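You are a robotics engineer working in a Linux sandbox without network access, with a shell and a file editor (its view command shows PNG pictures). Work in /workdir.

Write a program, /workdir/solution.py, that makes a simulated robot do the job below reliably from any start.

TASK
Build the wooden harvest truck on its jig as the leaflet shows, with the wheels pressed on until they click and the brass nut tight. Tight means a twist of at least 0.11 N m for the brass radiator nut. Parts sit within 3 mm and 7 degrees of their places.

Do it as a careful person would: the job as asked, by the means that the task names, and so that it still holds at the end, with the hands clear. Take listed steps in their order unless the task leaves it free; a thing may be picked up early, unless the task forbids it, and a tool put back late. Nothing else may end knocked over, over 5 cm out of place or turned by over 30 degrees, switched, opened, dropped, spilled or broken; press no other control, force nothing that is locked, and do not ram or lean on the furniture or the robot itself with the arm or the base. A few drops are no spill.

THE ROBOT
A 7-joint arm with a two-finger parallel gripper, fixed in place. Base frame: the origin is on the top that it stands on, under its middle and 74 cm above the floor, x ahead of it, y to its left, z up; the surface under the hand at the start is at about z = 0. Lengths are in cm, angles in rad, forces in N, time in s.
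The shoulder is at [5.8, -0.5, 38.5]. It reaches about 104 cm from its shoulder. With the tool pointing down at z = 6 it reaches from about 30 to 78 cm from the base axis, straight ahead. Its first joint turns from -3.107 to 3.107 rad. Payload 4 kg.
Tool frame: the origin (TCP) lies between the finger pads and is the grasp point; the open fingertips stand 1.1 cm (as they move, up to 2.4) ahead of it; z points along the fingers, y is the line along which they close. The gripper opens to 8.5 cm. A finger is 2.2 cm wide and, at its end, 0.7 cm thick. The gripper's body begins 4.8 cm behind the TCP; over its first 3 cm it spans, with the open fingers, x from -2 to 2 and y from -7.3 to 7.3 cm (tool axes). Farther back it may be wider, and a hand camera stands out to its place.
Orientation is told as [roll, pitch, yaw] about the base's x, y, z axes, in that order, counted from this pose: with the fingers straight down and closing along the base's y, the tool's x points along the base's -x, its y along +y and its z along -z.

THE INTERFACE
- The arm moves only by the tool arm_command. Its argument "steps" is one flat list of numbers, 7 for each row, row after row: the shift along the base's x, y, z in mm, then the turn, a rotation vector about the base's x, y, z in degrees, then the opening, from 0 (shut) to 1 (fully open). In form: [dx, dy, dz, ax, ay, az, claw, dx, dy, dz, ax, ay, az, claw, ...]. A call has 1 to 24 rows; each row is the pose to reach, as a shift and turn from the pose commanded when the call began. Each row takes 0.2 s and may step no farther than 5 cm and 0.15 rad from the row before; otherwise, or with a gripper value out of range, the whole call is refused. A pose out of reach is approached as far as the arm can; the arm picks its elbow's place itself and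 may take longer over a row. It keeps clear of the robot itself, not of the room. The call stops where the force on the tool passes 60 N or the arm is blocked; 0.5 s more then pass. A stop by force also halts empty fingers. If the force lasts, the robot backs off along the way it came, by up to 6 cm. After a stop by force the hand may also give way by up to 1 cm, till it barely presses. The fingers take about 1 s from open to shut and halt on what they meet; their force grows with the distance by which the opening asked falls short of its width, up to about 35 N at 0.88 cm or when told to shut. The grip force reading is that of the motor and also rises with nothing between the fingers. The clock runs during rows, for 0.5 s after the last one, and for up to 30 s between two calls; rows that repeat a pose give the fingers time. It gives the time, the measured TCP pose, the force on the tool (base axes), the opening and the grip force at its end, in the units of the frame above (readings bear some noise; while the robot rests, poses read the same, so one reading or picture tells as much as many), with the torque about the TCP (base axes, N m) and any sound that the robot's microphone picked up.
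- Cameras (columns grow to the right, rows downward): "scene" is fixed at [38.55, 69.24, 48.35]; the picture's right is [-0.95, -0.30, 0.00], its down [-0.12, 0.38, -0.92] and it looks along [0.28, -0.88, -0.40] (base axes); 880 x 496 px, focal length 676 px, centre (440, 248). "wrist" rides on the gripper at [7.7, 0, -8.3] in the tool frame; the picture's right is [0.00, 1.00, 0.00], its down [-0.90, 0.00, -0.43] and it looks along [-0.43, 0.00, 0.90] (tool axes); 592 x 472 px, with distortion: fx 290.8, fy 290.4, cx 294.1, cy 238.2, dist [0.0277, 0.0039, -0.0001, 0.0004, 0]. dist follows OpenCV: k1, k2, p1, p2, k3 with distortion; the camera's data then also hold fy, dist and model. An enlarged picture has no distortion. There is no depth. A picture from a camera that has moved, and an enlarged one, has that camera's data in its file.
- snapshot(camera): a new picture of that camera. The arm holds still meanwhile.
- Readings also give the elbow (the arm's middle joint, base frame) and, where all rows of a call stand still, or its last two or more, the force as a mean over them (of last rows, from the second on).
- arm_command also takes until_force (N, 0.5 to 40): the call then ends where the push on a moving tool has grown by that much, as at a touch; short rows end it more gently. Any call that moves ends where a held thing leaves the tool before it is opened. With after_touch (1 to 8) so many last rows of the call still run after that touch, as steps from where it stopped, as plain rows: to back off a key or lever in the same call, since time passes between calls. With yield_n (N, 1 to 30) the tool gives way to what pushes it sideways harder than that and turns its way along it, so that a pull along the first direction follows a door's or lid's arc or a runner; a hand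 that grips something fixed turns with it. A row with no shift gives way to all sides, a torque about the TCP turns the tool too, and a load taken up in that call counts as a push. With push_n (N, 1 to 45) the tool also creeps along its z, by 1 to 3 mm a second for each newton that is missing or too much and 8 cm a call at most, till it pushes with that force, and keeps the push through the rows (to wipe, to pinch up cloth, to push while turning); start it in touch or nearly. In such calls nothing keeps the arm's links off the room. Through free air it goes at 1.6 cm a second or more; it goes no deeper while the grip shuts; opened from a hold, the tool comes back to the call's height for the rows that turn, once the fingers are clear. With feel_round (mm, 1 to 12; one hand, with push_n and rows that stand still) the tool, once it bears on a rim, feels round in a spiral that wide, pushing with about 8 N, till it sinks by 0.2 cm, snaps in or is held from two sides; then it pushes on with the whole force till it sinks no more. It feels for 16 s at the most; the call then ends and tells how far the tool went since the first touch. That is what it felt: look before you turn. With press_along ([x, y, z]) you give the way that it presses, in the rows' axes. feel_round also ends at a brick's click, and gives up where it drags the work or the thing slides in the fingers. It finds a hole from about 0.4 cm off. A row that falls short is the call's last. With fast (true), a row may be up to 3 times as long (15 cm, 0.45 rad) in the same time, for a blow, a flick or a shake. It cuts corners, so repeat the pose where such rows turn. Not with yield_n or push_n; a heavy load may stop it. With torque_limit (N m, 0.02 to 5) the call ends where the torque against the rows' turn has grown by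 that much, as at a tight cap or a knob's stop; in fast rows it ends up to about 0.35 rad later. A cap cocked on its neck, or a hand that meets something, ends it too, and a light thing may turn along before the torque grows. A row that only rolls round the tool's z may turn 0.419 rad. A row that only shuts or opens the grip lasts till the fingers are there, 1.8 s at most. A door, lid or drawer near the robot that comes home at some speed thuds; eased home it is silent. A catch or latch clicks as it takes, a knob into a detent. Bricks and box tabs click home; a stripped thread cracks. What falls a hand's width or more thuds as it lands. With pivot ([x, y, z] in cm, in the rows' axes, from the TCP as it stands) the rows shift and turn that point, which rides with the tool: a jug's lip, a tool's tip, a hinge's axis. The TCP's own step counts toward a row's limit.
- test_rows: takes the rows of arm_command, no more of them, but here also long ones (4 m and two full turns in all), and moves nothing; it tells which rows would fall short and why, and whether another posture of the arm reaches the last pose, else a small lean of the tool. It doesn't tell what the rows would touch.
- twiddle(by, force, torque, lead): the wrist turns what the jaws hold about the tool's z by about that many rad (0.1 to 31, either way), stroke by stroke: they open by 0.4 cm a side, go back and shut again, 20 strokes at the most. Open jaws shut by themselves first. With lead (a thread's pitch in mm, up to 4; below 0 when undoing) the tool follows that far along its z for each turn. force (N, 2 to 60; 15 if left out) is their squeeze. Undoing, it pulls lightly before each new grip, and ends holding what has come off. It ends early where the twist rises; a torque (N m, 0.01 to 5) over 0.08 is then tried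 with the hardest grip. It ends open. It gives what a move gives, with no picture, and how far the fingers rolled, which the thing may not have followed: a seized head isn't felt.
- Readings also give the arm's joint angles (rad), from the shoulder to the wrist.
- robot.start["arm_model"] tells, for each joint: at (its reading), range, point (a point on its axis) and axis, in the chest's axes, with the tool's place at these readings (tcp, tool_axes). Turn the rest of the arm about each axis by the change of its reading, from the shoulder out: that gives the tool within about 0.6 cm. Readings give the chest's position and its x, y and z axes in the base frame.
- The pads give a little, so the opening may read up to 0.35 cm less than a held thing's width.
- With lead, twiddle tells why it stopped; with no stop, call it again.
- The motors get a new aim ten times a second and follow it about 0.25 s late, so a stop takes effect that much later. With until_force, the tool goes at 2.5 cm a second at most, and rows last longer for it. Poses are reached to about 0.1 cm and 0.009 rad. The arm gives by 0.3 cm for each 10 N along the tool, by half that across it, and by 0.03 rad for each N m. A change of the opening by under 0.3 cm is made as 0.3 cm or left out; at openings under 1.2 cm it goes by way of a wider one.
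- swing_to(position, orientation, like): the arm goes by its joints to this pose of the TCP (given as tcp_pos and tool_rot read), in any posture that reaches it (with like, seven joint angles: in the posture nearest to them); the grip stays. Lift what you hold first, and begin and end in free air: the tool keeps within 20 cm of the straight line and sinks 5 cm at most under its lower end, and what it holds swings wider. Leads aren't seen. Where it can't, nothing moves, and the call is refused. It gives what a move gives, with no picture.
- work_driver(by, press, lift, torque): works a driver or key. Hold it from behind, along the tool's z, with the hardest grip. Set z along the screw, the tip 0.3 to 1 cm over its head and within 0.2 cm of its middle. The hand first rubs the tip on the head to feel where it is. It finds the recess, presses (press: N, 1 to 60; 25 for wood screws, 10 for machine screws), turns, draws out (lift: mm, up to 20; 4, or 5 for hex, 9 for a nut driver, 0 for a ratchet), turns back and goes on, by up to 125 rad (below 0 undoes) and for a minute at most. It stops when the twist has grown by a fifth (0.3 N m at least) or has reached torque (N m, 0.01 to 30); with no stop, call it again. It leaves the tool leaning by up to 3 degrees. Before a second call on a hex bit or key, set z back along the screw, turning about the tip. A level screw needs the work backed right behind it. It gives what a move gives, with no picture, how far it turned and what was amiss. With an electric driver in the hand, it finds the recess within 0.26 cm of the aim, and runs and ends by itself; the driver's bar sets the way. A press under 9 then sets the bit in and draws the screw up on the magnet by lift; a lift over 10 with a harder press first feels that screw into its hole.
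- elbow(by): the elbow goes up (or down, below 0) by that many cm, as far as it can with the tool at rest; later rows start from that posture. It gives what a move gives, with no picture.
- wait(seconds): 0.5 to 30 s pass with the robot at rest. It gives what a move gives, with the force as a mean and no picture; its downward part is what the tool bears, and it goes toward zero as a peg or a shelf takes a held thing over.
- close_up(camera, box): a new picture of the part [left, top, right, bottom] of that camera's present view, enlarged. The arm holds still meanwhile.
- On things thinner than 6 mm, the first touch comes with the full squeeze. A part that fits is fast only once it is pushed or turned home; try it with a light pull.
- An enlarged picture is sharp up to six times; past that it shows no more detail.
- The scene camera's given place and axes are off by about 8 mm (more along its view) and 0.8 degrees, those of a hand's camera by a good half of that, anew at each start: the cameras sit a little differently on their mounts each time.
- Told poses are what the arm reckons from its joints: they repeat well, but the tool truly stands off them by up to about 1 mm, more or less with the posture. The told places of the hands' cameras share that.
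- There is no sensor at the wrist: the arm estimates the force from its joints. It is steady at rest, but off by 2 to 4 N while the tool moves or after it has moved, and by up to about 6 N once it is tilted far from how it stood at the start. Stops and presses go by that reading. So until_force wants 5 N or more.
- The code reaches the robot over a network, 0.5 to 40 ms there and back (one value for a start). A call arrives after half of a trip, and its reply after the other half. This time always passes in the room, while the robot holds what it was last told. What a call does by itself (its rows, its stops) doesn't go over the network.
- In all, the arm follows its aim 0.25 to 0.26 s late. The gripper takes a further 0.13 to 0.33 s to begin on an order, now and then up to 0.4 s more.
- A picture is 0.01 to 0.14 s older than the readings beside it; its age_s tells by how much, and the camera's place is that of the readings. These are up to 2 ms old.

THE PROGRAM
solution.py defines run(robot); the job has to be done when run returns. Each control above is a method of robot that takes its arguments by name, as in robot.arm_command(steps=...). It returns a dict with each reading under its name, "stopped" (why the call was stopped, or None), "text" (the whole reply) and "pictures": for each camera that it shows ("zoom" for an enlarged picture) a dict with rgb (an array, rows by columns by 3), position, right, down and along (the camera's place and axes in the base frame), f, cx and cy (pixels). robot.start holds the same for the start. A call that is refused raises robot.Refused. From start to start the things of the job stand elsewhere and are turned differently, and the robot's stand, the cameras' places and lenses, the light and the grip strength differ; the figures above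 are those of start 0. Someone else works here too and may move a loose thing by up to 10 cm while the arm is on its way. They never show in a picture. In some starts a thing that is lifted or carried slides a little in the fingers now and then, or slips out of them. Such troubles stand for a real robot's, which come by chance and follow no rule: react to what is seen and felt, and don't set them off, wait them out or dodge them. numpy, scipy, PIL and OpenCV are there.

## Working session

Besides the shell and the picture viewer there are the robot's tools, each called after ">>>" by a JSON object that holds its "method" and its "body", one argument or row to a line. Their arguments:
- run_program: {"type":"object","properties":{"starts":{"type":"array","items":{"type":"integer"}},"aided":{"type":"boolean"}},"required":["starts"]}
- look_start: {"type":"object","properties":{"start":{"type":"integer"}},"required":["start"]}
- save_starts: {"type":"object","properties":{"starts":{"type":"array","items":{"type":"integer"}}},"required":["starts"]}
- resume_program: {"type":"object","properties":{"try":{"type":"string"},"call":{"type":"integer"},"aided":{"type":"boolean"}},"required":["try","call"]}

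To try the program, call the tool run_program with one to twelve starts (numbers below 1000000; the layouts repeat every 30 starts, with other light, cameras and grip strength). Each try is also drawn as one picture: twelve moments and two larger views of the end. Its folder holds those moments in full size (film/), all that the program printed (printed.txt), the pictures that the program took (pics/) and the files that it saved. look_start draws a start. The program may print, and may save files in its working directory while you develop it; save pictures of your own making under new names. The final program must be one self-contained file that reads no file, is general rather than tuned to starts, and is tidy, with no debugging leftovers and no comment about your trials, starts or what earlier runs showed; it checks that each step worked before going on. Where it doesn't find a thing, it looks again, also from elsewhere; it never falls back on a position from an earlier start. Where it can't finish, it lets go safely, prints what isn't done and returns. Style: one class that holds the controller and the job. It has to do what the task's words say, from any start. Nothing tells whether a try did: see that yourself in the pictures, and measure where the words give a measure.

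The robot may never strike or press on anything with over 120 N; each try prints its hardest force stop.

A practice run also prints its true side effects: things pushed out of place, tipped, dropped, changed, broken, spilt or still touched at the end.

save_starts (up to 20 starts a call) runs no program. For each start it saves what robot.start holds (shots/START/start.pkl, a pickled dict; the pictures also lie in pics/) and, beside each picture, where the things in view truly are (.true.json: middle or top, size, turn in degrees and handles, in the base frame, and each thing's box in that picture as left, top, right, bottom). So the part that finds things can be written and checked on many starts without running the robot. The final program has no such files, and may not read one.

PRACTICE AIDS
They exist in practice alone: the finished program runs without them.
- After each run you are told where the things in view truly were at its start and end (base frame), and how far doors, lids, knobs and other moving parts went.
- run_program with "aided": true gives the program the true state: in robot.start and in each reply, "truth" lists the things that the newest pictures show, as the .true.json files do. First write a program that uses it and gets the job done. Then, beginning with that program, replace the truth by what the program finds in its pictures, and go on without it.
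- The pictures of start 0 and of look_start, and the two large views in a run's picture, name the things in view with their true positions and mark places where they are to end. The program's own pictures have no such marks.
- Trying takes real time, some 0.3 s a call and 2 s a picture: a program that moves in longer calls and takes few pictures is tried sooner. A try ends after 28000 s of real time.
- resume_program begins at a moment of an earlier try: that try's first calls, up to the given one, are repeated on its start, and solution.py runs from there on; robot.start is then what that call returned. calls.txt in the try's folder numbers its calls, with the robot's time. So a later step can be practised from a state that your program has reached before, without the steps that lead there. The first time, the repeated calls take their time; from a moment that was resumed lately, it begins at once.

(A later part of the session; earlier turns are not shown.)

```bash
cd /workdir; sed -n 92,122p dev/src/20_parts.py; cat dev/src/40_vision.py dev/src/45_find.py
```

```text
    holds = sum(holds, [])
    for axes in (about(2, pi / 2), np.eye(4), about(0, pi / 2))[:1 if spin.any() else 3] if holds else ():
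        holds += makeshift_grips(hull, skin, axes, BOTH if len(symmetries) == 1 or axes[2, 1] > 0.5 else [0])
    return SimpleNamespace(
        name=name, colours=np.reshape(colours, (-1, 3, 2)), outlines=outlines, patches=outlines[:1], solids=solids,
        skin=skin, middle=middle, size=np.ptp(hull, axis=0), symmetries=symmetries, spin=spin, rests=rests,
        entry=np.array(entry, float), slack=slack, grips=[np.array(column) for column in zip(*holds)])


def assembly(base, members):
    """A kind of thing together with the parts, given as (kind, place), that stand on it."""
    outlines = [(apply(place, points), facing if facing is None else place[:3, :3] @ facing)
                for member, place in members for points, facing in member.outlines]
    solids = [solid for member, place in members for solid in placed(place, member.solids)]
    return SimpleNamespace(**{**vars(base), 'outlines': base.outlines + outlines, 'solids': base.solids + solids})


TEAL = [(-0.9, -0.3), (-0.1, 0.4), (-2.2, 0.4)]
DARK = [(-0.2, 0.08), (-0.1, 0.3), (-2.6, -0.7)]
PALE = [(-0.12, 0.0), (0.055, 0.25), (-0.3, 0.6)]
CREAM = [(-0.08, -0.025), (0.045, 0.15), (0.17, 0.6)]
SHADED_CREAM = [(0.04, 0.1), (-0.17, -0.08), (-0.8, -0.35)]
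ORANGE_RED = [(0.42, 1.1), (-1.1, -0.2), (-1.6, 0.1)]

WHEEL = kind(
    'wheel', DARK + TEAL + CREAM,
    [body(turned([(2.25, -0.8), (2.5, -0.55), (2.5, 0.55), (2.25, 0.8)], axis=1))]
    + [ring(radius, (0, 0.8 * side, 0), 1, side) for radius, side in product((1.9, 1.42, 0.5), (1, -1))],
    [drum(2.5, 0.55, (0, 0, 0), axis=1), drum(2.25, 0.8, (0, 0, 0), axis=1)],
    np.concatenate([turn @ about(1, np.arange(36) * pi / 18) for turn in TWICE]), (0, 1.5, 0), 0,
    [grips(5.0, -1.75, 1.75, (0.4, -0.4), ACROSS[:1]), grips(5.0, -0.9, 0.9, (0.4, -0.4), ACROSS[:1], cost=1.5)])
    # Seeing.

    def view_of(self, picture):
        axes = Rotation.from_matrix(np.transpose([picture[way] for way in ('right', 'down', 'along')]))
        told = frame(self.now['tcp_pos'], axes.as_rotvec()) @ flat(*-inv(CAMERA)[:3, 3])
        image = cv2.GaussianBlur(picture['rgb'].astype(np.float32) + 8, (0, 0), 0.8)
        return SimpleNamespace(told=told, pose=told @ self.mount_error, focal=picture['f'], image=image, tints=np.log(image) @ TINTS,
                               centre=np.array([picture['cx'], picture['cy']]) - 0.5,
                               hand=placed(self.tool(), hand_solids(self.opening())))

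    def look(self, at=None, span=0.0):
        """A picture of the hand camera: its whole view, or enlarged to this span round a point."""
        lens = self.robot.start['pictures']['wrist']
        size = np.array(lens['rgb'].shape[1::-1])
        middle = half = size / 2
        if at is not None:
            x, y, z = apply(inv(self.tool() @ CAMERA), at)
            half = half * np.clip(lens['f'] * span / max(z, 1) / size[1], 1 / 6, 1)
            middle = np.clip(np.add([lens['cx'], lens['cy']], lens['f'] * np.array([x, y]) / max(z, 1)), half, size - half)
        edges = np.r_[middle - half, middle + half].astype(int).tolist()
        return self.view_of(self.robot.close_up(camera='wrist', box=edges)['pictures']['zoom'])

    @staticmethod
    def project(view, points):
        """The pixels of points, and the number of pixels to a cm there."""
        local = (points - view.pose[:3, 3]) @ view.pose[:3, :3]
        scale = view.focal / np.maximum(local[..., 2:], 0.1)
        return view.centre + scale * local[..., :2], scale

    @staticmethod
    def sample(image, pixels):
        """The values of an image at rows of pixels; zero outside it."""
        pixels = pixels.astype(np.float32)
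        return cv2.remap(image, pixels[..., 0], pixels[..., 1], cv2.INTER_LINEAR)

    def in_sight(self, view, points, solids):
        pixels = self.project(view, points)[0]
        seen = ((pixels > 3) & (pixels < np.array(view.tints.shape[1::-1]) - 4)).all(1)
        seen[seen] = ~hidden(view.pose[:3, 3], points[seen], view.hand + solids)
        return seen

    def trace(self, view, outlines, pose, spacing):
        """Points along the outlines of a thing as it is seen, and their outward normals in the picture."""
        found, normals = [np.zeros((0, 3))], [np.zeros((0, 2))]
        for points, facing in outlines:
            points = apply(pose, points)
            points = points[(points - view.pose[:3, 3]) @ view.pose[:3, 2] > 2]
            sight = view.pose[:3, 3] - points.sum(0) / max(len(points), 1)
            if len(points) < 4 or (facing is not None and pose[:3, :3] @ facing @ sight < 0.15 * norm(sight)):
                continue
            pixels = self.project(view, points)[0]
            first = cv2.convexHull(pixels.astype(np.float32), returnPoints=False)[:, 0]
            second = np.roll(first, -1)
            sides = pixels[second] - pixels[first]
            lengths = norm(sides, axis=1) + 1e-9
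            count = max(int(lengths.sum() / spacing), 14)
            along = (np.arange(count) + 0.5) / count * lengths.sum()
            k = np.searchsorted(np.cumsum(lengths), along)
            back = (np.cumsum(lengths)[k] - along) / lengths[k]
            found.append(points[second[k]] + (points[first[k]] - points[second[k]]) * back[:, None])
            normals.append(sides[k, ::-1] * [1, -1] / lengths[k, None])
        return np.concatenate(found), np.concatenate(normals)

    def match(self, view, thing, pose, reach, solids):
        """Finds the edges within reach of a thing's outlines.

        Gives the points of the thing that have one, the planes through the camera in which they are
        seen (as normals in the camera's frame), their votes, and the number of points in sight. An
        edge that runs in a rare direction has a larger vote.
        """
        points, normals = self.trace(view, thing.outlines, pose, 5)
        seen = self.in_sight(view, points, solids + placed(pose, grown(thing.solids, -0.14)))
        points, normals = points[seen], normals[seen]
        if len(points) < 3:
            return SimpleNamespace(points=points[:0], planes=points[:0], votes=np.zeros(0), count=0)
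        pixels, scale = self.project(view, points)
        span = max(reach * np.median(scale), 1.5)
        steps = np.arange(-np.ceil(span) - 1, np.ceil(span) + 1.1, 0.5)
        across = pixels[:, None] + steps[:, None] * normals[:, None]
        strips = np.array([self.sample(view.image, across + aside * normals[:, None, ::-1] * [1, -1]) for aside in (-2, 0, 2)])
        left, centre, right = strips / np.maximum(strips.mean((0, 2), keepdims=True), 8) @ TINTS * [0.5, 0.5, 0.33]
        profile = left + centre + right
        slope = norm(profile[:, 2:] - profile[:, :-2], axis=2)
        noise = 0.012 + 1.3 * np.convolve(norm(left - right, axis=2).mean(1), np.full(3, 1 / 3), 'same')
        before, peak, after = slope[:, :-2], slope[:, 1:-1], slope[:, 2:]
        worth = np.sqrt(peak) * np.exp(-0.5 * (steps[2:-2] / span) ** 2) * ((peak >= before) & (peak > after) & (peak > noise[:, None]))
        row, k = np.arange(len(points)), worth.argmax(1)
        bend = np.minimum(before - 2 * peak + after, -1e-6)[row, k]
        offset = steps[2:-2][k] + 0.25 * (before - after)[row, k] / bend
        planes = np.c_[normals, -((normals * (pixels - view.centre)).sum(1) + offset) / view.focal]
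        good = worth[row, k] > 0
        votes = (2 + ((normals @ normals.T) ** 8).sum(1)) ** -0.7
        return SimpleNamespace(points=apply(inv(pose), points[good]), votes=votes[good] / votes.mean(), count=len(points),
                               planes=(planes / norm(planes, axis=1, keepdims=True))[good])

    def fit(self, views, thing, pose, leeway, reach=0.4, axes=np.eye(4), solids=()):
        """Fits a thing's pose to the edges in pictures; gives it and the share of the outline that agrees.

        The leeway, along and about the given axes, tells how firmly the first guess is held.
        """
        pivot = shifted(axes, apply(pose, thing.middle) - axes[:3, 3])
        local, step, quality = inv(pivot) @ pose, np.zeros(6), 0.0
        grain = max(0.012, 0.25 / min(self.project(view, pivot[:3, 3])[1][0] for view in views))
        for reach in np.geomspace(reach, min(reach, 0.06), 4):
            matches = [self.match(view, thing, pose, reach, list(solids)) for view in views]
            points = np.concatenate([found.points for found in matches])
            if len(points) < 10:
                return pose, 0.0
            normals = np.concatenate([found.planes @ view.pose[:3, :3].T for view, found in zip(views, matches)])
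            eyes = np.repeat([view.pose[:3, 3] for view in views], [len(found.points) for found in matches], 0)
            for _ in range(5):
                miss = ((apply(pose, points) - eyes) * normals).sum(1)
                ways = normals @ pivot[:3, :3]
                slopes = np.c_[ways, np.cross(apply(local, points), ways)]
                weights = 60 / max(len(miss), 60) / (grain ** 2 + (reach / 4) ** 2 + miss ** 2 * 2)
                step -= np.linalg.solve((slopes.T * weights) @ slopes + np.diag(leeway ** -2.0),
                                        (slopes.T * weights) @ miss + step / leeway ** 2)
                pose = pivot @ frame(step[:3], step[3:]) @ local
            votes = np.concatenate([found.votes for found in matches])
            quality = votes[np.abs(miss) < 0.04 + 2 * grain].sum() / max(sum(found.count for found in matches), 24)
        twist = turn_between(pivot @ local, pose) @ pose[:3, :3] * thing.spin
        return pose @ frame(turn=-twist), quality

    def refit(self, views, thing, guesses, leeway, **options):
        """The best of the fits from several first guesses."""
        return max((self.fit(views, thing, guess, leeway, **options) for guess in guesses), key=lambda found: found[1])

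    def work_area(self):
        """A grid of points, half a cm apart, on the part of the table where things may be."""
        if self.chassis is None:
            return np.stack(np.meshgrid(np.arange(15, 95, 0.5), np.arange(-55, 55, 0.5), [0.0]), -1)[:, :, 0]
        grid = np.stack(np.meshgrid(np.arange(-56, 60, 0.5), np.arange(-25, 34, 0.5), [-DECK_HEIGHT]), -1)[:, :, 0]
        return apply(self.chassis, grid)

    def likeness(self, view, thing, known):
        """How well each pixel has a thing's colour, which is taken against that of the table."""
        grid = self.work_area()
        seen = self.in_sight(view, grid.reshape(-1, 3), known).reshape(grid.shape[:2])
        if seen.sum() > 200:
            table = self.sample(view.tints, self.project(view, grid)[0])[seen]
            self.table_tint = np.median(table[table[:, 2] >= np.percentile(table[:, 2], 40)], 0)
        tints = view.tints[:, :, None] - self.table_tint
        off = np.maximum(thing.colours[..., 0] - tints, tints - thing.colours[..., 1]).clip(0) / [0.02, 0.02, 0.12]
        return cv2.GaussianBlur(np.exp(-0.5 * (off ** 2).sum(3).min(2)).astype(np.float32), (0, 0), 1.2)

    def patches(self, view, like, thing, heights, known):
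        """Spots with a patch of a thing's colour and size at one of the heights, each with how plain it is."""
        grid, covers = self.work_area(), []
        spread = np.sqrt(np.prod(np.sort(thing.size)[1:]))
        for height in heights:
            seen = self.in_sight(view, (grid + height * UP).reshape(-1, 3), known).reshape(grid.shape[:2])
            cover = self.sample(like, self.project(view, grid + height * UP)[0]) * seen
            covers.append(cv2.GaussianBlur(cover, (0, 0), 0.55 * spread) - cv2.GaussianBlur(cover, (0, 0), 1.5 * spread))
        cover = np.max(covers, 0)
        for _ in range(5 * len(heights)):
            peak = np.unravel_index(cover.argmax(), cover.shape)
            if cover[peak] > 0.06:
                yield grid[peak] + heights[np.argmax(covers, 0)[peak]] * UP, cover[peak]
            cover[norm(grid - grid[peak], axis=2) < 2 + thing.size.max() / 3] = 0

    def enclose(self, views, likes, thing, poses, shifts, known):
        """Shifts each pose to where its outline best parts a thing's colour from the rest; the best come first."""
        guesses = []
        for pose in poses:
            scores, share = np.zeros(len(shifts)), 0.0
            for view, like in zip(views, likes):
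                scale = self.project(view, pose[:3, 3])[1][0]
                points, normals = self.trace(view, thing.patches, pose, scale * thing.size.max() / 14)
                seen = self.in_sight(view, points, known)
                if seen.any():
                    pixels = self.project(view, points[seen] + shifts[:, None])[0]
                    scores += sum(side * self.sample(like, pixels - side * depth * scale * normals[seen]).sum(1)
                                  for side in (1, -1) for depth in (0.25, min(0.25 + thing.size[:2].min() / 8, 0.7))) / 2 / len(seen)
                    share += seen.mean()
            guesses.append((scores.max() / max(share, 0.6 * len(views)), shifted(pose, shifts[scores.argmax()])))
        return sorted(guesses, key=lambda guess: -guess[0])

    def find(self, view, thing, rest, known):
        """Looks for a thing that stands on the table in a known way; gives its pose and how sure that is."""
        like, best = self.likeness(view, thing, known), (None, 0.0)
        span = np.linspace(-1, 1, 13) * (1 + thing.size.max() / 6)
        turns = about(2, np.arange(0, 2 * pi, pi / 24 if thing.size.max() > 10 else pi / 12)) @ rest
        for spot, _ in self.patches(view, like, thing, [apply(rest, thing.middle)[2]], known):
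            guesses = self.enclose([view], [like], thing, shifted(turns, spot * [1, 1, 0]), np.array(list(product(span, span, [0]))), known)
            for share, guess in guesses[:8]:
                if share > max(0.2, 0.75 * guesses[0][0]):
                    pose, quality = self.fit([view], thing, guess, ON_TABLE, 0.6, solids=known)
                    if quality * min(share / 0.6, 1) + 0.05 * share > best[1]:
                        best = pose, quality * min(share / 0.6, 1) + 0.05 * share
        return best

    def bulks(self, views, likes, thing, spot, known):
        """The middles of the largest volumes near a spot that have a thing's colour in every view of them."""
        cells = spot * [1, 1, 0] + np.moveaxis(np.mgrid[-8:8.1:0.4, -8:8.1:0.4, 0.2:11:0.4], 0, -1)
        points, fill, count = cells.reshape(-1, 3), 1.0, 0
        for view, like in zip(views, likes):
            seen = self.in_sight(view, points, known)
            values = self.sample(like, self.project(view, cells.reshape(len(cells), -1, 3))[0]).ravel()
            fill, count = np.minimum(fill, np.where(seen, values, 1)), count + seen
        fill = (fill * (count >= 0.6 * len(views))).reshape(cells.shape[:3])
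        bulk = gaussian_filter(fill, thing.size.max() / 4 / 0.4, mode='constant').ravel()
        for _ in range(2):
            near = norm(points - points[bulk.argmax()], axis=1) < 0.6 * thing.size.max()
            if bulk.max() > 0.01:
                yield np.average(points[near], 0, fill.ravel()[near] + 1e-9)
            bulk[near] = 0

    def posed(self, views, thing, spot, known):
        """Fits a thing that lies near a spot, in any way and on anything; gives its pose and how sure that is."""
        likes = [self.likeness(view, thing, known) for view in views]
        turns = [about(2, yaw) @ rest for rest in thing.rests for yaw in np.arange(24) * pi / 12]
        turns += [frame(turn=turn) for turn in Rotation.random(500, random_state=0).as_rotvec()]
        shifts = np.array(list(product(np.linspace(-1, 1, 5), repeat=3)))
        nudges = [np.eye(4)] + [about(axis, angle) for axis, angle in product(range(3), (-0.3, -0.12, 0.12, 0.3))]
        centred, found = flat(*-thing.middle), [(0.0, 0.0, None)]
        flips = [flip for flip in CUBE if np.abs(np.abs(flip[:3, :3]) @ thing.size - thing.size).max() < 0.2 * thing.size.max()]
        for centre in self.bulks(views, likes, thing, spot, known):
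            near = [solid for solid in known if clearance(centre[None, None], np.array([12.0]), [solid])[0] < 0]
            poses = [shifted(turn, centre - apply(turn, thing.middle)) for turn in turns]
            guesses = self.enclose(views, likes, thing, poses, shifts * thing.size.max() / 6, near)[:12]
            for _, pose in guesses:
                for scale in (0.7, 0.35):
                    pose = self.enclose(views, likes, thing, pose @ inv(centred) @ nudges @ centred, shifts * scale, near)[0][1]
                pose, quality = self.fit(views, thing, pose, FREE, 0.5, solids=near)
                found.append((self.evidence(views, likes, thing, pose, quality, near), quality, pose))
            pose = max(found, key=lambda entry: entry[0])[2]
            for flip in flips if pose is not None else ():
                flipped, quality = self.fit(views, thing, pose @ inv(centred) @ flip @ centred, FREE, 0.5, solids=near)
                found.append((self.evidence(views, likes, thing, flipped, quality, near), quality, flipped))
        _, quality, pose = max(found, key=lambda entry: entry[0])
        return pose, quality

    def evidence(self, views, likes, thing, pose, quality, known):
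        """How much speaks for a fitted pose: edges found less those missed, the colour, and room for the thing."""
        length = sum(self.match(view, thing, pose, 0.06, known).count / self.project(view, pose[:3, 3])[1][0] for view in views)
        share = self.enclose(views, likes, thing, [pose], np.zeros((1, 3)), known)[0][0]
        points = apply(pose, np.r_[thing.skin, [thing.middle]])
        gap = min(points[:, 2].min(), clearance(points[None], np.zeros(len(points)), known)[0])
        return (quality - 0.3) * length * max(share, 0) / (1 + (gap / 0.6) ** 4)

    def aim(self, point, distance, headings=np.arange(12) * pi / 6, slants=(0, 0.25, -0.25, 0.45, -0.45, -0.7)):
        """Brings the camera to where it looks down at a point, in the easiest of the given ways."""
        ways = np.array([about(2, yaw) @ about(1, -slant) @ TOOL_DOWN @ about(2, pi / 2)
                         for yaw, slant in product(headings, slants)])
        cameras = shifted(ways, point - distance * ways[:, :3, 2])
        poses = cameras @ inv(CAMERA)
        joints = arm_joints(poses[:, None], SWIVELS)
        cost = strain(joints) + 0.25 * np.abs(joints - self.now['joint angles']).max(-1)
        joints = joints[np.arange(len(poses)), np.nan_to_num(cost, nan=np.inf).argmin(1)]
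        cost = np.nan_to_num(cost, nan=np.inf, posinf=np.inf).min(1) + 1.5 * np.abs(np.tile(slants, len(headings)) - slants[0])
        for k in np.argsort(cost)[:np.isfinite(cost).sum()]:
            if self.room(joints[k][None])[0] >= 2.5 and not hidden(cameras[k, :3, 3], point[None], self.screens)[0]:
                self.travel(poses[k])
                return True
        return False

    # Taking stock.

    def find_chassis(self):
        """Rises clear of everything and looks for the chassis round where the scene camera points."""
        scene = self.robot.start['pictures']['scene']
        middle = scene['position'] + scene['along'] * (10 - scene['position'][2]) / scene['along'][2]
        self.move(shifted(self.aimed, UP * max(36 - self.aimed[2, 3], 0)))
        for aside in ((0, 0), (8, 0), (-8, 0), (0, 10), (0, -10)):
            sight = (self.aimed @ CAMERA)[:3]
            seen = sight[:, 3] - sight[:, 2] * sight[2, 3] / sight[2, 2]
            self.feel(shifted(self.aimed, np.r_[middle[:2] + aside - seen[:2], 0]), 3.5)
            self.call('wait', seconds=0.5)
            pose, sure = self.find(self.look(), CHASSIS, flat(z=DECK_HEIGHT), STAND)
            if sure > 0.4:
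                guesses = [pose @ flat(x, y, yaw=yaw) for x, y, yaw in product((-0.5, 0, 0.5), (-0.3, 0.3), BOTH)]
                pose, sure = self.refit([self.look(pose[:3, 3], 26)], CHASSIS, guesses, LEVEL)
            if sure > 0.62:
                return flat(*pose[:2, 3], DECK_HEIGHT, heading(pose))
        raise Setback('the chassis was not found')

    def calibrate(self):
        """Looks at the chassis from several sides to learn its pose and how the camera sits on the hand."""
        views, poses = [], []
        outward = np.arctan2(*(self.chassis[:2, 3] - SHOULDER[:2])[::-1]) + pi
        for x, yaw, slant in ((-8, 2.3, 0.25), (8, 1.2, 0.4), (-8, 0.4, -0.1), (8, -0.3, 0.25), (-8, -1.3, -0.1), (8, -2.3, 0.25)):
            spot = apply(self.chassis, (x, 0, 0))
            if self.aim(spot, 22, outward + yaw + np.array([-0.2, 0, 0.2]), [slant, slant + 0.2]):
                view = self.look(apply(self.chassis, (x / 2, 0, 0)), 20)
                guesses = [self.chassis @ flat(x, y) for x, y in product(np.linspace(-1.4, 1.4, 5), repeat=2)]
                pose, quality = self.refit([view], CHASSIS, guesses, LEVEL, reach=0.6)
                if quality > 0.62:
                    views.append(view)
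                    poses.append(pose)
        if len(views) < 4:
            raise Setback('the chassis was not seen well enough')
        matches = [self.match(view, CHASSIS, pose, 0.06, []) for view, pose in zip(views, poses)]

        def misses(x):
            error, chassis = frame(x[:3], x[3:6]), self.chassis @ flat(x[6], x[7], 0, x[8])
            return np.concatenate([(apply(inv(view.told @ error) @ chassis, found.points) * found.planes).sum(1)
                                   for view, found in zip(views, matches)])

        x = least_squares(misses, np.zeros(9), loss='soft_l1', f_scale=0.03).x
        self.mount_error, self.chassis = frame(x[:3], x[3:6]), self.chassis @ flat(x[6], x[7], 0, x[8])

    def find_leaflet(self, views):
        """The pose behind the chassis at which the leaflet's rim is palest against its surroundings."""
        x, y, yaw = np.meshgrid(np.arange(-21, 22, 1.5), np.arange(22, 39, 1.0), np.radians(np.arange(-27, 28, 3)))
        poses = self.chassis @ shifted(about(2, yaw.ravel()), np.c_[x.ravel(), y.ravel(), np.full(x.size, -DECK_HEIGHT)])
        rim = LEAFLET.outlines[0][0]
        scores = 0
        for view in views:
            like = self.likeness(view, LEAFLET, self.screens)
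            inner, outer = (self.sample(like, self.project(view, apply(poses, rim + share * (rim - LEAFLET.middle)))[0])
                            for share in (-0.07, 0.07))
            scores += (inner - outer).sum(1)
        return self.refit(views, LEAFLET, poses[np.argsort(-scores)[:6]], ON_TABLE, reach=1.0)
```

```bash
cd /workdir; cat dev/src/47_survey.py dev/src/50_plan.py
```

```text
    def cover(self, *but):
        """The solids that may hide something from the camera."""
        held = placed(self.tool() @ self.in_hand, grown(self.held.kind.solids, 0.1)) if self.held not in (None, *but) else []
        return self.obstacles(but, table=False) + held

    def confirm(self, thing, pose):
        """Fits a thing on the table anew, in an enlarged picture and every way round."""
        middle = apply(pose, thing.middle)
        view = self.look(middle, 4 + 1.2 * thing.size.max())
        yaws = [0] if thing.symmetries is ROUND else BOTH + ACROSS if thing is CAB else BOTH
        guesses = [shifted(about(2, yaw) @ shifted(pose, -middle), middle + (x, y, 0))
                   for yaw, x, y in product(yaws, (-0.5, 0, 0.5), (-0.5, 0, 0.5))]
        pose, quality = self.refit([view], thing, guesses, ON_TABLE, solids=self.cover())
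        points = apply(pose, np.r_[thing.skin, [thing.middle]])
        return pose, quality * (clearance(points[None], np.zeros(len(points)), self.cover())[0] > -0.5)

    def viewpoints(self, first=()):
        """Takes the camera over the table from place to place, and round again turned another way."""
        spots = [apply(self.chassis, (x, y, -DECK_HEIGHT)) for x, y in ((0, 0), (-30, -1), (32, -1), (0, 12))]
        for distance, headings in ((42, np.arange(12) * pi / 6), (34, [2.6, 3.1, 3.6]), (34, [1.1, 1.6, 2.1]), (34, [4.2, 4.7, 5.2])):
            for spot in list(first) + spots:
                if self.aim(spot, distance, np.arctan2(*(spot - SHOULDER)[1::-1]) + np.array(headings)):
                    yield self.look()

    def take_stock(self):
        """Finds the chassis, the leaflet, the racks and the loose parts."""
        self.chassis = self.find_chassis()
        self.screens = STAND + placed(self.chassis, [box((-36, 22, -5), (36, 44, 24))])
        self.calibrate()
        views = []
        for view in self.viewpoints([apply(self.chassis, (0, 14, -DECK_HEIGHT))]):
            views.append(view)
            leaflet, quality = self.find_leaflet(views)
            if quality > 0.5:
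                self.screens = STAND + placed(leaflet, grown(LEAFLET.solids, 0.7))
                break
        missing = [(WHEEL_RACK, WHEEL_SLOTS), (PANEL_RACK, PANEL_SLOTS)] + [(loose, []) for loose in (CAB, HOOD, BALE, ORANGE, WHITE, NUT)]
        for view in self.viewpoints():
            for base, slots in list(missing):
                thing = assembly(base, slots)
                pose, sure = self.find(view, thing, flat(), self.cover())
                if sure > 0.35:
                    pose, sure = self.confirm(thing, pose)
                if sure > 0.62:
                    missing = [entry for entry in missing if entry[0] is not base]
                    self.parts += [Part(kind=member, pose=pose @ slot) for member, slot in [(base, np.eye(4))] + slots]
            if not missing:
                return
        raise Setback('not found: ' + ', '.join(base.name for base, _ in missing))

    def loose(self):
        """The parts that are not on the truck yet."""
        return [part for part in self.parts if part.kind.grips and part.place is None]

    def search(self, part):
        """Looks for a part that is not where it was, first round there."""
        self.open(FULL_OPENING)
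        thing, last, tried = part.kind, part.pose[:3, 3] * [1, 1, 0], np.zeros((0, 3))
        for view in self.viewpoints([last]):
            known = self.cover()
            patches = list(self.patches(view, self.likeness(view, thing, known), thing, (1, 2.5, 5.5), grown(known, 0.2)))
            for _ in range(min(len(patches), 2)):
                tries = [(norm((tried - spot)[:, :2], axis=1) < 4).sum() for spot, _ in patches]
                k = np.argmax([plain / (8 + norm(spot - last)) / 3 ** count for (spot, plain), count in zip(patches, tries)])
                tried = np.r_[tried, [patches[k][0]]]
                self.study(patches[k][0], part, 0.4 * tries[k])
                if not part.lost:
                    return
        raise Impasse(f'the {thing.name} was not found')

    def study(self, spot, sought, turn):
        """Looks closely at a spot from several sides, for a lost part and for any others that it has disturbed."""
        outward = np.arctan2(*(spot - SHOULDER)[1::-1]) + turn + np.array([-0.3, 0, 0.3])
        views = [self.look(spot, 10 + 1.2 * sought.kind.size.max()) for heading in (-2.2, -0.8, 0.8, 2.2)
                 if self.aim(spot, 21, outward + heading, (0.5, 0.3, 0.7, 0.1, 0.9))]
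        nearby = [part for part in self.loose() if part is not sought and norm(part.pose[:3, 3] - spot) < 12]
        for part in nearby:
            middle, cover = apply(part.pose, [part.kind.middle]), self.cover(part)
            if sum(self.in_sight(view, middle, cover)[0] for view in views) > 1:
                pose, quality = self.fit(views, part.kind, part.pose, ON_TABLE, solids=cover)
                part.pose, part.lost = (pose, False) if quality > 0.55 else (part.pose, True)
        for part in [sought] + nearby:
            if part.lost and len(views) > 1:
                pose, quality = self.posed(views, part.kind, spot, self.cover())
                if quality > 0.6:
                    part.pose, part.lost = self.untwisted(part.kind, pose), False

    def untwisted(self, thing, pose):
        """The pose of a round thing, turned about its axis so that its x lies level or along the truck."""
        axis = pose[:3, :3] @ thing.spin
        level = np.cross(UP, axis) if abs(axis[2]) < 0.98 else self.chassis[:3, 0]
        return pose @ frame(turn=thing.spin * np.arctan2(np.cross(pose[:3, 0], level) @ axis, pose[:3, 0] @ level))

    # Choosing grips.

    def rate(self, part, pose, grips, wanted, taking=False, fitting=False):
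        """The cost of each wanted grip for taking a part from a pose or leaving it there, and the part's way round for it."""
        thing, (holds, widths, costs) = part.kind, grips
        ways = pose @ thing.symmetries
        slants, rolls = (ways[:, 2, :3] @ holds[:, :3, axis].T for axis in (2, 1))
        live = wanted & (slants < -0.4) & (np.abs(rolls) < 0.7)
        if thing is WHEEL:
            live[np.arange(len(ways)) % 3 > 0] &= costs < MAKESHIFT
        if fitting and thing is NUT:
            live &= (slants < -0.997) & (norm(holds[:, :2, 3], axis=1) < 0.2)
        cost = np.where(live, 1.5 * np.arccos(np.clip(-slants, -1, 1)) + 5 * np.maximum(slants + 0.65, 0) + np.abs(rolls), np.inf)
        slack = 0 if taking else thing.slack * (not self.engaged(part, pose)) if fitting else TABLE_SLACK
        lift = 1.3 * fitting * pose[:3, :3] @ thing.entry
        others = self.obstacles([part])
        own = placed(shifted(pose, slack * UP), thing.solids)
        least = 0.1 if grips is thing.grips else -0.05
        for width in np.unique(widths[live.any(0)]):
            way, hold = np.nonzero(live & (widths == width))
            tools = shifted(ways[way] @ holds[hold], slack * UP)
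            carried = [tools, shifted(tools, lift), shifted(tools, lift + 3 * UP)]
            empty = [tools @ flat(z=-back) for back in (0, 2, 4, 7)]
            shut, opened = hand_balls(width), hand_balls(min(width + (SPARE if taking else RELEASE), FULL_OPENING))
            extra = np.zeros(len(tools))
            for stack, balls, solids in ((carried, shut, others), (empty, opened, others + own)):
                for poses in stack:
                    good = np.isfinite(extra)
                    gap = clearance(apply(poses[good], balls[:, :3]), balls[:, 3], solids)
                    extra[good] += np.where(gap > least, 0.5 * np.maximum(0.3 - gap, 0), np.inf)
            good = np.isfinite(extra)
            extra[good] += sum(strain(arm_joints(poses[good, None], SWIVELS)) for poses in (tools, carried[-1], empty[-1])).min(1) / 3
            good = np.isfinite(extra)
            for poses, spot in ((empty[-1], pose), (carried[-1], shifted(pose, lift + 3 * UP)), (empty[1], pose)) if good.any() else ():
                points = apply(spot, thing.middle + np.outer([0, 0.4, -0.4], thing.size * [1, 0, 0.5]))
                extra[good] += 0.4 * sum(hidden(point, (poses[good] @ CAMERA)[:, :3, 3], grown(others, -0.2)) for point in points)
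            cost[way, hold] += extra
        return cost.min(0), ways[cost.argmin(0)]

    @staticmethod
    def misses(thing, pose, goal):
        """How far each point of a part is from where it is at a goal, in the goal's axes."""
        return min(apply(pose - goal @ thing.symmetries, thing.skin) @ goal[:3, :3], key=lambda miss: np.abs(miss).max())

    def engaged(self, part, goal):
        """Whether a part is on the pins of a goal, if not all the way."""
        pose, depth = self.tool() @ self.in_hand if part is self.held else part.pose, norm(part.kind.entry)
        miss, way = self.misses(part.kind, pose, goal), part.kind.entry / depth
        return norm(np.cross(miss, way), axis=1).max() < 0.7 and np.abs(miss @ way).mean() < depth - 0.3

    def in_the_way(self, thing, goal):
        """The loose parts that a thing would touch on its last stretch to a goal."""
        entry = goal[:3, :3] @ thing.entry
        points = np.concatenate([apply(goal, np.r_[thing.skin, [thing.middle]]) + 1.3 * share * entry for share in (0, 0.5, 1)])
        return [other for other in self.loose() if other is not self.held and not other.lost
                and clearance(points[None], np.zeros(len(points)), placed(other.pose, other.kind.solids))[0] < 0.7]

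    def transfers(self, part, goals, limit, fitting=False):
        """For each goal the best single grip, of a cost below the limit, that takes a part there; or None."""
        if part is self.held:
            grips = inv(self.in_hand)[None], np.array([self.width]), np.zeros(1)
            take_cost, starts = np.zeros(1), [part.pose]
        else:
            grips = part.kind.grips
            take_cost, starts = self.rate(part, part.pose, grips, grips[2] < limit, taking=True)
        for goal in goals:
            cost, ends = self.rate(part, goal, grips, np.isfinite(take_cost), fitting=fitting)
            cost += take_cost + grips[2]
            k = cost.argmin()
            plan = SimpleNamespace(part=part, cost=cost[k], width=grips[1][k], take=starts[k] @ grips[0][k], goal=ends[k], fitting=fitting)
            yield plan if np.isfinite(plan.cost) else None

    def free_spots(self, part):
        """The handiest places on the table where a part can be put down and taken up again."""
        spots = apply(self.chassis, list(product(np.arange(-39, 40, 3), np.arange(-15, 22, 3), [-DECK_HEIGHT])))
        solids = self.obstacles([part], table=False) + placed(self.chassis, [box((-13, -7, -4), (13, 7, 5))])
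        gap = sum(clearance(spots[:, None] + UP, np.array([radius]), solids) for radius in (3, 6))
        cost = np.abs(norm(spots[:, :2] - SHOULDER[:2], axis=1) - 46) / 8 + norm(spots - part.pose[:3, 3], axis=1) / 30 - gap
        cost[gap < part.kind.size.max() - 6] = np.inf
        for _ in range(4):
            spot = spots[cost.argmin()]
            if np.isfinite(cost.min()):
                yield spot
            cost[norm(spots - spot, axis=1) < 8] = np.inf

    def detour(self, part, limit, goal=None):
        """The first of the fewest moves that take a part to a goal by way of free spots, or just to a free spot; or None."""
        thing, stages = part.kind, []
        for spot, rest in product(self.free_spots(part), thing.rests[:1 if limit == MAKESHIFT else None]):
            if apply(rest, thing.outlines[0][0])[:, 2].min() < 0.25:
                repeats = (thing.symmetries[:, :3, :3] @ rest[2, :3] @ rest[2, :3] > 0.999).sum()
                stages += [flat(*spot, yaw) @ rest for yaw in np.arange(0, 2 * pi / repeats, pi / 4)]
        plans = list(self.transfers(part, stages, limit))
        firsts = np.array([plan.cost + apply(plan.goal, thing.middle)[2] / 2 if plan else np.inf for plan in plans])
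        if np.isinf(firsts).all():
            return None
        if goal is None:
            return plans[firsts.argmin()]
        allowed = thing.grips[2] < limit
        onward = self.rate(part, goal, thing.grips, allowed, fitting=True)[0]
        for _ in range(3):
            values = np.array([(self.rate(part, stage, thing.grips, np.isfinite(onward), taking=True)[0] + onward + thing.grips[2]).min()
                               for stage in stages])
            if np.isfinite(firsts + values).any():
                return plans[(firsts + values).argmin()]
            onward = np.min([onward] + [self.rate(part, stages[k], thing.grips, allowed)[0] + values[k]
                                        for k in np.argsort(values)[:min(np.isfinite(values).sum(), 24)]], 0)
        return None

    def put_aside(self, part):
        return self.detour(part, MAKESHIFT) or self.detour(part, np.inf)

    def best_move(self, parts, goal):
        """The best move that takes one of the parts to a goal, or toward it; or None."""
        for limit in (MAKESHIFT, np.inf):
            plans = [plan for part in parts for plan in self.transfers(part, [goal], limit, fitting=True) if plan]
            if plans:
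                return min(plans, key=lambda plan: plan.cost)
            for part in parts:
                plan = not self.engaged(part, goal) and self.detour(part, limit, goal)
                if plan:
                    return plan
        return None

    def next_move(self, thing, goal):
        """The next move toward getting a part of a kind to a goal, which may be to clear the way; or None."""
        blocking = self.in_the_way(thing, goal)
        if self.held:
            return self.held.kind is thing and not blocking and self.best_move([self.held], goal) or self.put_aside(self.held)
        parts = [part for part in blocking if part.kind is thing][:1] or [part for part in self.loose() if part.kind is thing and not part.lost]
        for other in blocking:
            if other not in parts:
                return self.put_aside(other)
        plan = self.best_move(parts, goal)
        everything = self.parts
        neighbours = sorted((other for other in self.loose() if other not in parts and not other.lost),
                            key=lambda other: min(norm((other.pose - pose)[:3, 3]) for pose in (goal, parts[0].pose)))
        for count in range(min(len(neighbours), 3) * (not plan)):
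            self.parts = [other for other in everything if other not in neighbours[:count + 1]]
            helps, self.parts = self.best_move(parts[:1], goal), everything
            if helps:
                return self.put_aside(neighbours[count])
        return plan
```

```bash
cd /workdir; cat dev/src/60_job.py; cat dev/diag.py dev/inject.py dev/inject.txt; cat dev/brief.sh; nproc
```

```text
    # Handling parts.

    def close_look(self, thing, pose):
        return self.look(apply(pose, thing.middle), 3 + 1.2 * thing.size.max())

    def lean(self):
        """The angle about the tool's y from its z to the way down."""
        return np.arctan2(*-self.tool()[2, [0, 2]])

    def grasp(self, plan):
        """Closes the fingers on a part with the planned grip."""
        part, thing = plan.part, plan.part.kind
        grip = inv(part.pose) @ plan.take
        self.open(plan.width + SPARE)
        self.travel(plan.take @ flat(z=-7))
        for back in (2.5, 0):
            guesses = [shifted(part.pose, (x, y, 0)) for x, y in product((0, -0.4, 0.4) if back else (0,), repeat=2)]
            pose, quality = self.refit([self.close_look(thing, part.pose)], thing, guesses, ON_TABLE, solids=self.cover(part))
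            if quality < 0.55:
                part.lost = True
                raise Setback(f'the {thing.name} is not where it was')
            part.pose = pose
            self.move(pose @ grip @ flat(z=-back), 0.4 + back, until_force=8)
        self.open(0)
        if abs(self.opening() - plan.width) > 0.4 or self.opening() < 0.15:
            self.open(plan.width + SPARE)
            part.lost = True
            raise Setback(f'the {thing.name} was not gripped')
        self.held, self.width, self.leant = part, max(plan.width, self.opening()), self.lean()
        self.gripped = self.in_hand = shifted(inv(grip), (inv(self.tool()) @ part.pose - inv(grip))[:3, 3] * [1, 0, 1])

    def lift(self):
        self.move(shifted(self.aimed, 1.5 * UP), 0.3)
        self.move(self.above(self.aimed))
        self.inspect()

    def inspect(self):
        """Measures how the held part sits in the fingers, in which it may have slid down or turned."""
        thing, tool, lean = self.held.kind, self.tool(), self.lean()
        views, solids = [self.close_look(thing, tool @ self.in_hand)], self.cover(self.held)
        before, pads = tool @ self.gripped, flat(z=fingertip(self.opening()) - 0.7)
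        pose, best = self.fit(views, thing, before, GRIPPED, 0.25, tool, solids)
        best += 0.07 - 0.8 * max(np.abs(apply(pose - before, thing.skin)).max() - 0.1, 0)
        moves = [(down, 0) for down in (0.3, 0.6, 0.9, 1.2, -0.3)] + list(product((0, 0.5), (-0.06, 0.06, -0.2, 0.2)))
        for angle, (down, turn) in product(np.linspace(lean, self.leant, 1 + int(abs(lean - self.leant) / 0.2)), moves):
            if best < 0.95:
                axes = tool @ pads @ about(1, angle)
                slid, score = self.fit(views, thing, axes @ flat(z=down) @ about(1, turn) @ inv(axes) @ before, SLID, 0.25, axes, solids)
                score -= norm(turn_between(before, slid))
                if score > max(best, 0.5):
                    pose, best, self.gripped = slid, score, inv(tool) @ slid
        if best > 0.5:
            self.in_hand, self.leant = inv(tool) @ pose, lean
        return best > 0.5

    def truck_in(self, view):
        """The pose of the chassis as the camera has it in this view."""
        fitted = [part for part in self.parts if part.place is not None]
        truck = assembly(CHASSIS, [(part.kind, part.place) for part in fitted])
        held = placed(self.tool() @ self.in_hand, grown(self.held.kind.solids, 0.1)) if self.held else []
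        pose, quality = self.fit([view], truck, self.chassis, NEARLY, 0.25, self.chassis, held)
        if quality < 0.45:
            raise Setback('the truck is not where it was')
        shift = inv(self.chassis) @ pose
        self.chassis = self.chassis @ flat(*shift[:2, 3] / 2, 0, heading(shift) / 2)
        for part in fitted:
            part.pose = self.chassis @ part.place
        return pose

    def line_up(self, place, offset):
        """Brings the held part to an offset from its place; gives that place as the camera has it."""
        for _ in range(5):
            if not self.inspect():
                break
            goal = self.truck_in(self.look()) @ place
            hover = shifted(goal @ inv(self.in_hand), offset)
            miss = np.abs(apply((hover - self.aimed) @ self.in_hand, self.held.kind.skin)).max()
            self.move(hover, 1.0, until_force=8)
            if miss < 0.3:
                return goal
        raise Setback('the part in the hand could not be lined up')

    def push(self, pose, force=6):
        """Takes the tool slowly to a pose, or as far as it gets with this force."""
        way = (pose - self.aimed)[:3, 3]
        for left in np.arange(norm(way) // 2.4, -1, -1):
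            if self.feel(shifted(pose, -2.4 * left * way / norm(way)), 0.1, until_force=force):
                break

    def lower(self, goal, slack, force=6):
        """Lowers the held part toward a goal, as far as the fingers have room."""
        balls = hand_balls(self.width + RELEASE)
        stops = shifted(np.tile(goal @ inv(self.in_hand), (8, 1, 1)), np.outer(np.linspace(-0.1, slack, 8), UP))
        self.push(stops[np.minimum(clearance(apply(stops, balls[:, :3]), balls[:, 3], self.obstacles()), 0.1).argmax()], force)

    def press_wheel(self, goal):
        """Slides the held wheel onto its axle and presses on, by small steps, just till it clicks."""
        home, at_rest = goal @ inv(self.in_hand), np.array(self.now['wrist_force'])
        way = -goal[:3, :3] @ WHEEL.entry / norm(WHEEL.entry)
        for depth in np.arange(max((self.aimed - home)[:3, 3] @ way, -0.2), 0.45, 0.06):
            stopped = self.feel(shifted(home, depth * way), 0.1, until_force=8)
            self.held.fast = 'snap' in self.now['text']
            if self.held.fast or stopped or (at_rest - self.now['wrist_force']) @ way > 11:
                break
        return self.held.fast

    def screw_nut(self, goal):
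        """Sets the held nut on its thread and turns it until it is tight."""
        height = (self.tool() @ self.in_hand - goal)[2, 3]
        self.feel(shifted(goal @ inv(self.in_hand), min(THREAD - 0.3, height - 0.1) * UP), 0.04, until_force=6)
        if (self.tool() @ self.in_hand - goal)[2, 3] > THREAD + 0.15:
            return False
        for _ in range(5):
            stopped = self.call('twiddle', by=30, force=15, torque=0.16, lead=1.0)
            self.aimed, self.claw = self.tool(), self.opening() / FULL_OPENING
            self.held.fast = 'torque asked for' in str(stopped)
            if stopped:
                break
            self.feel(shifted(self.aimed, ((goal - self.aimed)[2, 3] + fingertip(self.width) + 0.5) * UP))
        return True

    def set_on_pins(self, goal):
        """Lowers the held part onto its pins, feeling for them if it misses; tells whether it is on them."""
        self.lower(goal, self.held.kind.slack, 12 if self.engaged(self.held, goal) else 6)
        self.inspect()
        if not self.engaged(self.held, goal):
            self.call('arm_command', steps=[0] * 21, push_n=7, feel_round=4, press_along=[0, 0, -1])
            self.aimed = self.tool()
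            self.inspect()
        return self.engaged(self.held, goal)

    def insert(self, goal):
        """Carries the held part to its place on the truck, seats it, lets go and checks it."""
        part, thing, place = self.held, self.held.kind, inv(self.chassis) @ goal
        offset = goal[:3, :3] @ thing.entry * (1 + 0.35 / norm(thing.entry))
        seat = self.press_wheel if thing is WHEEL else self.screw_nut if thing is NUT else self.set_on_pins
        if self.engaged(part, goal):
            seat(goal)
        else:
            self.travel(self.above(shifted(goal @ inv(self.in_hand), offset)))
            for _ in range(4):
                seen = self.line_up(place, offset)
                if seat(seen):
                    break
                self.move(shifted(seen @ inv(self.in_hand), offset), 0.3)
            else:
                raise Setback(f'the {thing.name} does not go in')
        self.let_go(goal)
        view = self.look()
        seen = self.truck_in(view) @ place
        guesses = [shifted(seen, height * UP) for height in np.arange(0, thing.slack + 0.3, 0.3)]
        pose, quality = self.refit([view], thing, guesses, SEATED, reach=0.25, solids=self.cover(part))
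        part.pose, part.lost = self.chassis @ place, quality < 0.45 or not self.is_home(part, pose, seen)

    def is_home(self, part, pose, goal):
        """Whether a part at a pose is done with."""
        return np.abs(self.misses(part.kind, pose, goal)).max() < 0.25 and (part.fast or part.kind.slack > 0)

    def put_down(self, goal):
        """Sets the held part on the table."""
        self.travel(self.above(goal @ inv(self.in_hand)))
        self.inspect()
        self.move(shifted(goal @ inv(self.in_hand), 0.8 * UP), 1.0, until_force=8)
        self.lower(goal, TABLE_SLACK)
        self.let_go(goal)

    def let_go(self, pose):
        self.open(self.width + RELEASE)
        self.held.pose, self.held = pose, None
        self.move(self.aimed @ flat(z=-7), 0.7)

    # The job.

    def recover(self, thing, goal):
        """Gets back into free air after a setback, and takes note if the part has left the hand."""
        self.call('wait', seconds=1)
        part = self.held
        if part and (abs(self.opening() - self.width) > 0.45 or self.opening() < 0.15):
            part.pose, part.lost, self.held = self.tool() @ self.in_hand, True, None
        elif part and part.kind is thing and self.engaged(part, goal):
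            part.lost = True
            self.let_go(self.tool() @ self.in_hand)
        if not self.held and self.room(np.array([self.now['joint angles']]))[0] < 2:
            self.feel(self.aimed @ flat(z=-4), 1.0, until_force=10)
        self.feel(self.above(self.aimed), 1.0, until_force=10)

    def install(self, thing, place):
        """Gets a part of a kind to its place on the truck."""
        part = None
        for _ in range(24):
            goal = self.chassis @ place
            spare = [other for other in self.loose() if other.kind is thing]
            try:
                if part and part.lost:
                    self.search(part)
                elif all(other.lost for other in spare):
                    self.search(spare[0])
                for other in spare:
                    if other is not self.held and not other.lost and self.is_home(other, other.pose, goal):
                        other.place = place
                        return
                plan = self.next_move(thing, goal)
                if not plan:
                    break
                part = plan.part
                if part is not self.held:
                    self.grasp(plan)
                    if not (plan.fitting and self.engaged(part, goal)):
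                        self.lift()
                elif plan.fitting:
                    self.insert(plan.goal)
                else:
                    self.put_down(plan.goal)
            except Setback as setback:
                print(setback)
                self.recover(thing, goal)
        raise Impasse(f'the {thing.name} could not be fitted')

    def build(self):
        self.take_stock()
        for thing, place in STEPS:
            try:
                self.install(thing, place)
            except Impasse as impasse:
                print('IMPASSE', impasse)
                if self.held:
                    return
        self.feel(shifted(self.aimed, 10 * UP))


def run(robot):
    TruckBuilder(robot).build()

import time, pickle, os, traceback
np.set_printoptions(precision=2,suppress=True,linewidth=170)
def _sh(P): return '%.2f %.2f %.2f|%.1f %.1f %.1f'%(*P[:3,3],*np.degrees(Rotation.from_matrix(P[:3,:3]).as_rotvec()))
def _up(P):
    v=P[2,:3]; k=np.abs(v).argmax(); return ('+' if v[k]>0 else '-')+'xyz'[k]+'%.0f'%np.degrees(np.arccos(min(1,abs(v[k]))))
class Dev(TruckBuilder):
    log=[]; tag=''; n=0; F=open('diag.txt','w')
    def say(self,*a): print(f'[{self.n} {self.now["time"]:.0f}]',*a,file=self.F,flush=True)
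    def view_of(self,pic):
        v=super().view_of(pic); self.n+=1
        self.log.append(dict(tag=self.tag,n=self.n,pic=pic,read={k:x for k,x in self.now.items() if k not in('pictures',)},mount=self.mount_error,chassis=self.chassis,fits=[],
            state=[(p.kind.name,p.pose,p.place,p.lost) for p in self.parts],screens=self.screens,held=self.held and self.held.kind.name,held_k=self.held and [p for p in self.parts if p.kind is self.held.kind and p.place is None].index(self.held),in_hand=self.in_hand,width=self.width)); v.entry=self.log[-1]; return v
    def call(self,c,**a):
        st=super().call(c,**a); r=self.now; self.n+=1
        extra=[l[:70] if 'stopped in' in l else l for k,l in enumerate(r['text'].split('\n')) if ('heard' in l or 'stopped' in l or 'reach' in l or (c=='twiddle' and k>11)) and 'joints allow' not in l]
        if extra or self.loud: self.say('   ',c,np.array(r['tcp_pos']),'F',np.array(r['wrist_force']),'op',r['opening'],' / '.join(extra)[:600],'|',st if c=='twiddle' else '')
        return st
    loud=False; depth=0
    def search(self,part):
        try: return super().search(part)
        finally:
            for t in self.now.get('truth',[]):
                if t['name'].endswith(part.kind.name.split()[-1]): self.say('  TRUTH',t['name'],t['centre'],'yaw',t['yaw'],'tilt',t['tilt'],t['foot_top_z'])
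    def posed(self,views,thing,spot,known):
        t=time.time(); self.depth+=1; p,q=super().posed(views,thing,spot,known); self.depth-=1
        self.say('  posed',len(self.log)-1,len(views),'views',thing.name,'spot',spot,p is not None and ('at',apply(p,thing.middle),'on truck',apply(inv(self.chassis)@p,thing.middle),_up(p)),'q %.2f'%q,'%.0fs'%(time.time()-t))
        for v in views if p is not None else (): v.entry['fits'].append((thing.name,p,p,q))
        return p,q
    def next_move(self,thing,goal):
        t=time.time(); plan=super().next_move(thing,goal)
        if time.time()-t>10 or not plan: self.say('  planned',thing.name,bool(plan),'%.0fs'%(time.time()-t))
        if not plan: self.look()
        return plan
    def is_home(self,part,pose,goal):
        m=np.abs(self.misses(part.kind,pose,goal)).max(0); r=super().is_home(part,pose,goal)
        if 1e-3<m.max()<1.5 and pose is not part.pose or (m.max()<1.5 and not r): self.say('  MISS',part.kind.name,m,r)
        return r
    def fit(self,views,thing,pose,*a,**k):
        p,q=super().fit(views,thing,pose,*a,**k)
        if not self.depth: self.note(views,thing,pose,p,q)
        return p,q
    def inspect(self):
        old=self.in_hand; self.depth+=1; ok=super().inspect(); self.depth-=1; th=self.held.kind
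        self.say('  inspect',len(self.log)-1,th.name,apply(self.in_hand-old,th.middle),np.degrees(turn_between(old,self.in_hand)).round(1),'' if ok else 'UNSEEN')
        self.log[-1]['fits'].append((th.name,self.tool()@old,self.tool()@self.in_hand,float(ok))); return ok
    def note(self,views,thing,pose,p,q):
        ax=self.chassis if thing.name=='chassis' and self.chassis is not None else self.tool()
        d=ax[:3,:3].T@(apply(p,thing.middle)-apply(pose,thing.middle)); r=np.degrees(ax[:3,:3].T@turn_between(pose,p))
        self.say('  fit',len(self.log)-1,thing.name,d,r.round(1),'q %.2f'%q); views[-1].entry['fits'].append((thing.name,pose,p,q))
    def refit(self,views,thing,guesses,*a,**k):
        self.depth+=1; p,q=super().refit(views,thing,guesses,*a,**k); self.depth-=1
        if not self.depth: self.note(views,thing,guesses[len(guesses)//2],p,q)
        return p,q
    def find(self,view,thing,*a,**k):
        self.depth+=1; p,q=super().find(view,thing,*a,**k); self.depth-=1
        if q>0.3: self.say('  find',len(self.log)-1,thing.name,_sh(p),'%.2f'%q)
        return p,q
_print=print
def print(*a,**k):
    if 'file' not in k and a and a[0] in ('PROUD','MISS'): k['file']=Dev.F
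    _print(*a,**k)
def _wrap(name,loud=False):
    def f(self,*a,**k):
        old=self.tag,self.loud; nm=[getattr(getattr(getattr(x,'part',x),'kind',x),'name','') for x in a]
        self.tag=name+' '+' '.join(n for n in nm if n); self.loud=loud
        pl=[x for x in a if hasattr(x,'fitting')]
        if name in ('insert','put_down'): self.tag+=self.held.kind.name+' up '+_up(a[0])+' tilt %.0f'%np.degrees(np.arccos(min(1,-(a[0]@inv(self.in_hand))[2,2])))
        self.say(self.tag,*(['cost %.1f w %.1f tilt %.0f from %s to %s'%(pl[0].cost,pl[0].width,np.degrees(np.arccos(min(1,-pl[0].take[2,2]))),_up(pl[0].part.pose),'FIT' if pl[0].fitting else _up(pl[0].goal))] if pl else []), *(['home',a[0][:3,3]] if loud and len(a) and np.shape(a[0])==(4,4) else []))
        try: return getattr(TruckBuilder,name)(self,*a,**k)
        except Setback as e:
            self.say('SETBACK in',name,str(e)[:90],'at',self.now['tcp_pos'],'op',self.now['opening']); raise
        finally: self.tag,self.loud=old
    setattr(Dev,name,f)
for _n in 'calibrate grasp insert recover put_down study'.split():
    if hasattr(TruckBuilder,_n): _wrap(_n)
for _n in 'set_on_pins press_wheel screw_nut'.split(): _wrap(_n,True)
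def run(robot):
    d=Dev(robot); t=time.time()
    try: d.build()
    finally:
        pickle.dump(d.log,open('log.pkl','wb')); d.say('END real %.0f s'%(time.time()-t), 'chassis',d.chassis is not None and _sh(d.chassis))

# dev: lets parts fall on purpose, to practise the recovery.  dev/inject.txt = python expr of step indices
_insert=Dev.insert
def _dropping(d,goal):
    n=d.step
    if n in d.todo and not d.engaged(d.held,goal):
        d.todo.remove(n); rng=d.rng; thing=d.held.kind
        end=d.above(shifted(goal@inv(d.in_hand),goal[:3,:3]@thing.entry*(1+0.35/norm(thing.entry))))
        start=np.array(d.now['joint angles']); route=np.r_[[start],d.route(start,d.posture(end))]
        path=np.concatenate([np.linspace(a,b,40) for a,b in zip(route,route[1:])]); P=arm_frames(path)[1]; L=np.r_[0,np.cumsum(norm(np.diff(P[:,:3,3],axis=0),axis=1))]
        s=rng.choice([0,rng.uniform(0,L[-1]),rng.uniform(0,L[-1]),rng.uniform(0,L[-1]),max(L[-1]-6,0),L[-1]]); k=min(np.searchsorted(L,s),len(L)-1); k2=min(np.searchsorted(L,s+rng.uniform(2,6)),len(L)-1)
        if k>0:
            for j in list(range(39,k,40))+[k]: d.swing(P[j],path[j])
        d.claw=min(1,(d.width+2.5)/8.5); d.feel(P[k2],rng.uniform(1,2.5)); d.call('wait',seconds=0.5); d.open(0)
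        d.say('DROP',thing.name,'at',(d.tool()@d.in_hand)[:3,3],'s %.0f of %.0f'%(s,L[-1]))
        raise Setback('dropped on purpose')
    return _insert(d,goal)
Dev.insert=_dropping
def _install(d,thing,place):
    d.step=[k for k,(a,b) in enumerate(ALL_STEPS) if b is place][0]; d.say('=====',d.step,thing.name)
    try: TruckBuilder.install(d,thing,place)
    except Impasse as e:
        d.say('IMPASSE',e); _print('IMPASSE',e)
        if d.held: d.held.lost=True; d.open(8.5); d.held=None
    pickle.dump(d.log,open('log.pkl','wb'))
Dev.install=_install; ALL_STEPS=list(STEPS)
_init=Dev.__init__
def _init2(d,robot):
    _init(d,robot); d.rng=np.random.default_rng(int(abs(robot.start['tcp_pos'][0]*100))); d.todo=list(eval(open('/workdir/dev/inject.txt').read()))
Dev.__init__=_init2
[3,4,5,6,7,8,9,11,12,13]
# usage: brief.sh RUN [from-pattern] [max lines]
grep -v "  fit \|  inspect\|  find\|    arm_command\|    wait\|MISS.*True\|recover \| home \[\|fingers rolled.*None\|study " /workdir/runs/$1/diag.txt | sed -n "/${2:-.}/,\$p" | sed 's/array(//g; s/)//g; s/; the commanded pos[a-z ]*//; s/the force on the tool changed by as much as was asked/FORCE/; s/  */ /g' | cut -c1-170 | awk '{k=$0; sub(/^\[[0-9 ]*\]/,"",k); if ($0 ~ /=====/) delete seen; if (seen[substr(k,1,20)]++<4) print}' | head -${3:-120}
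2
```

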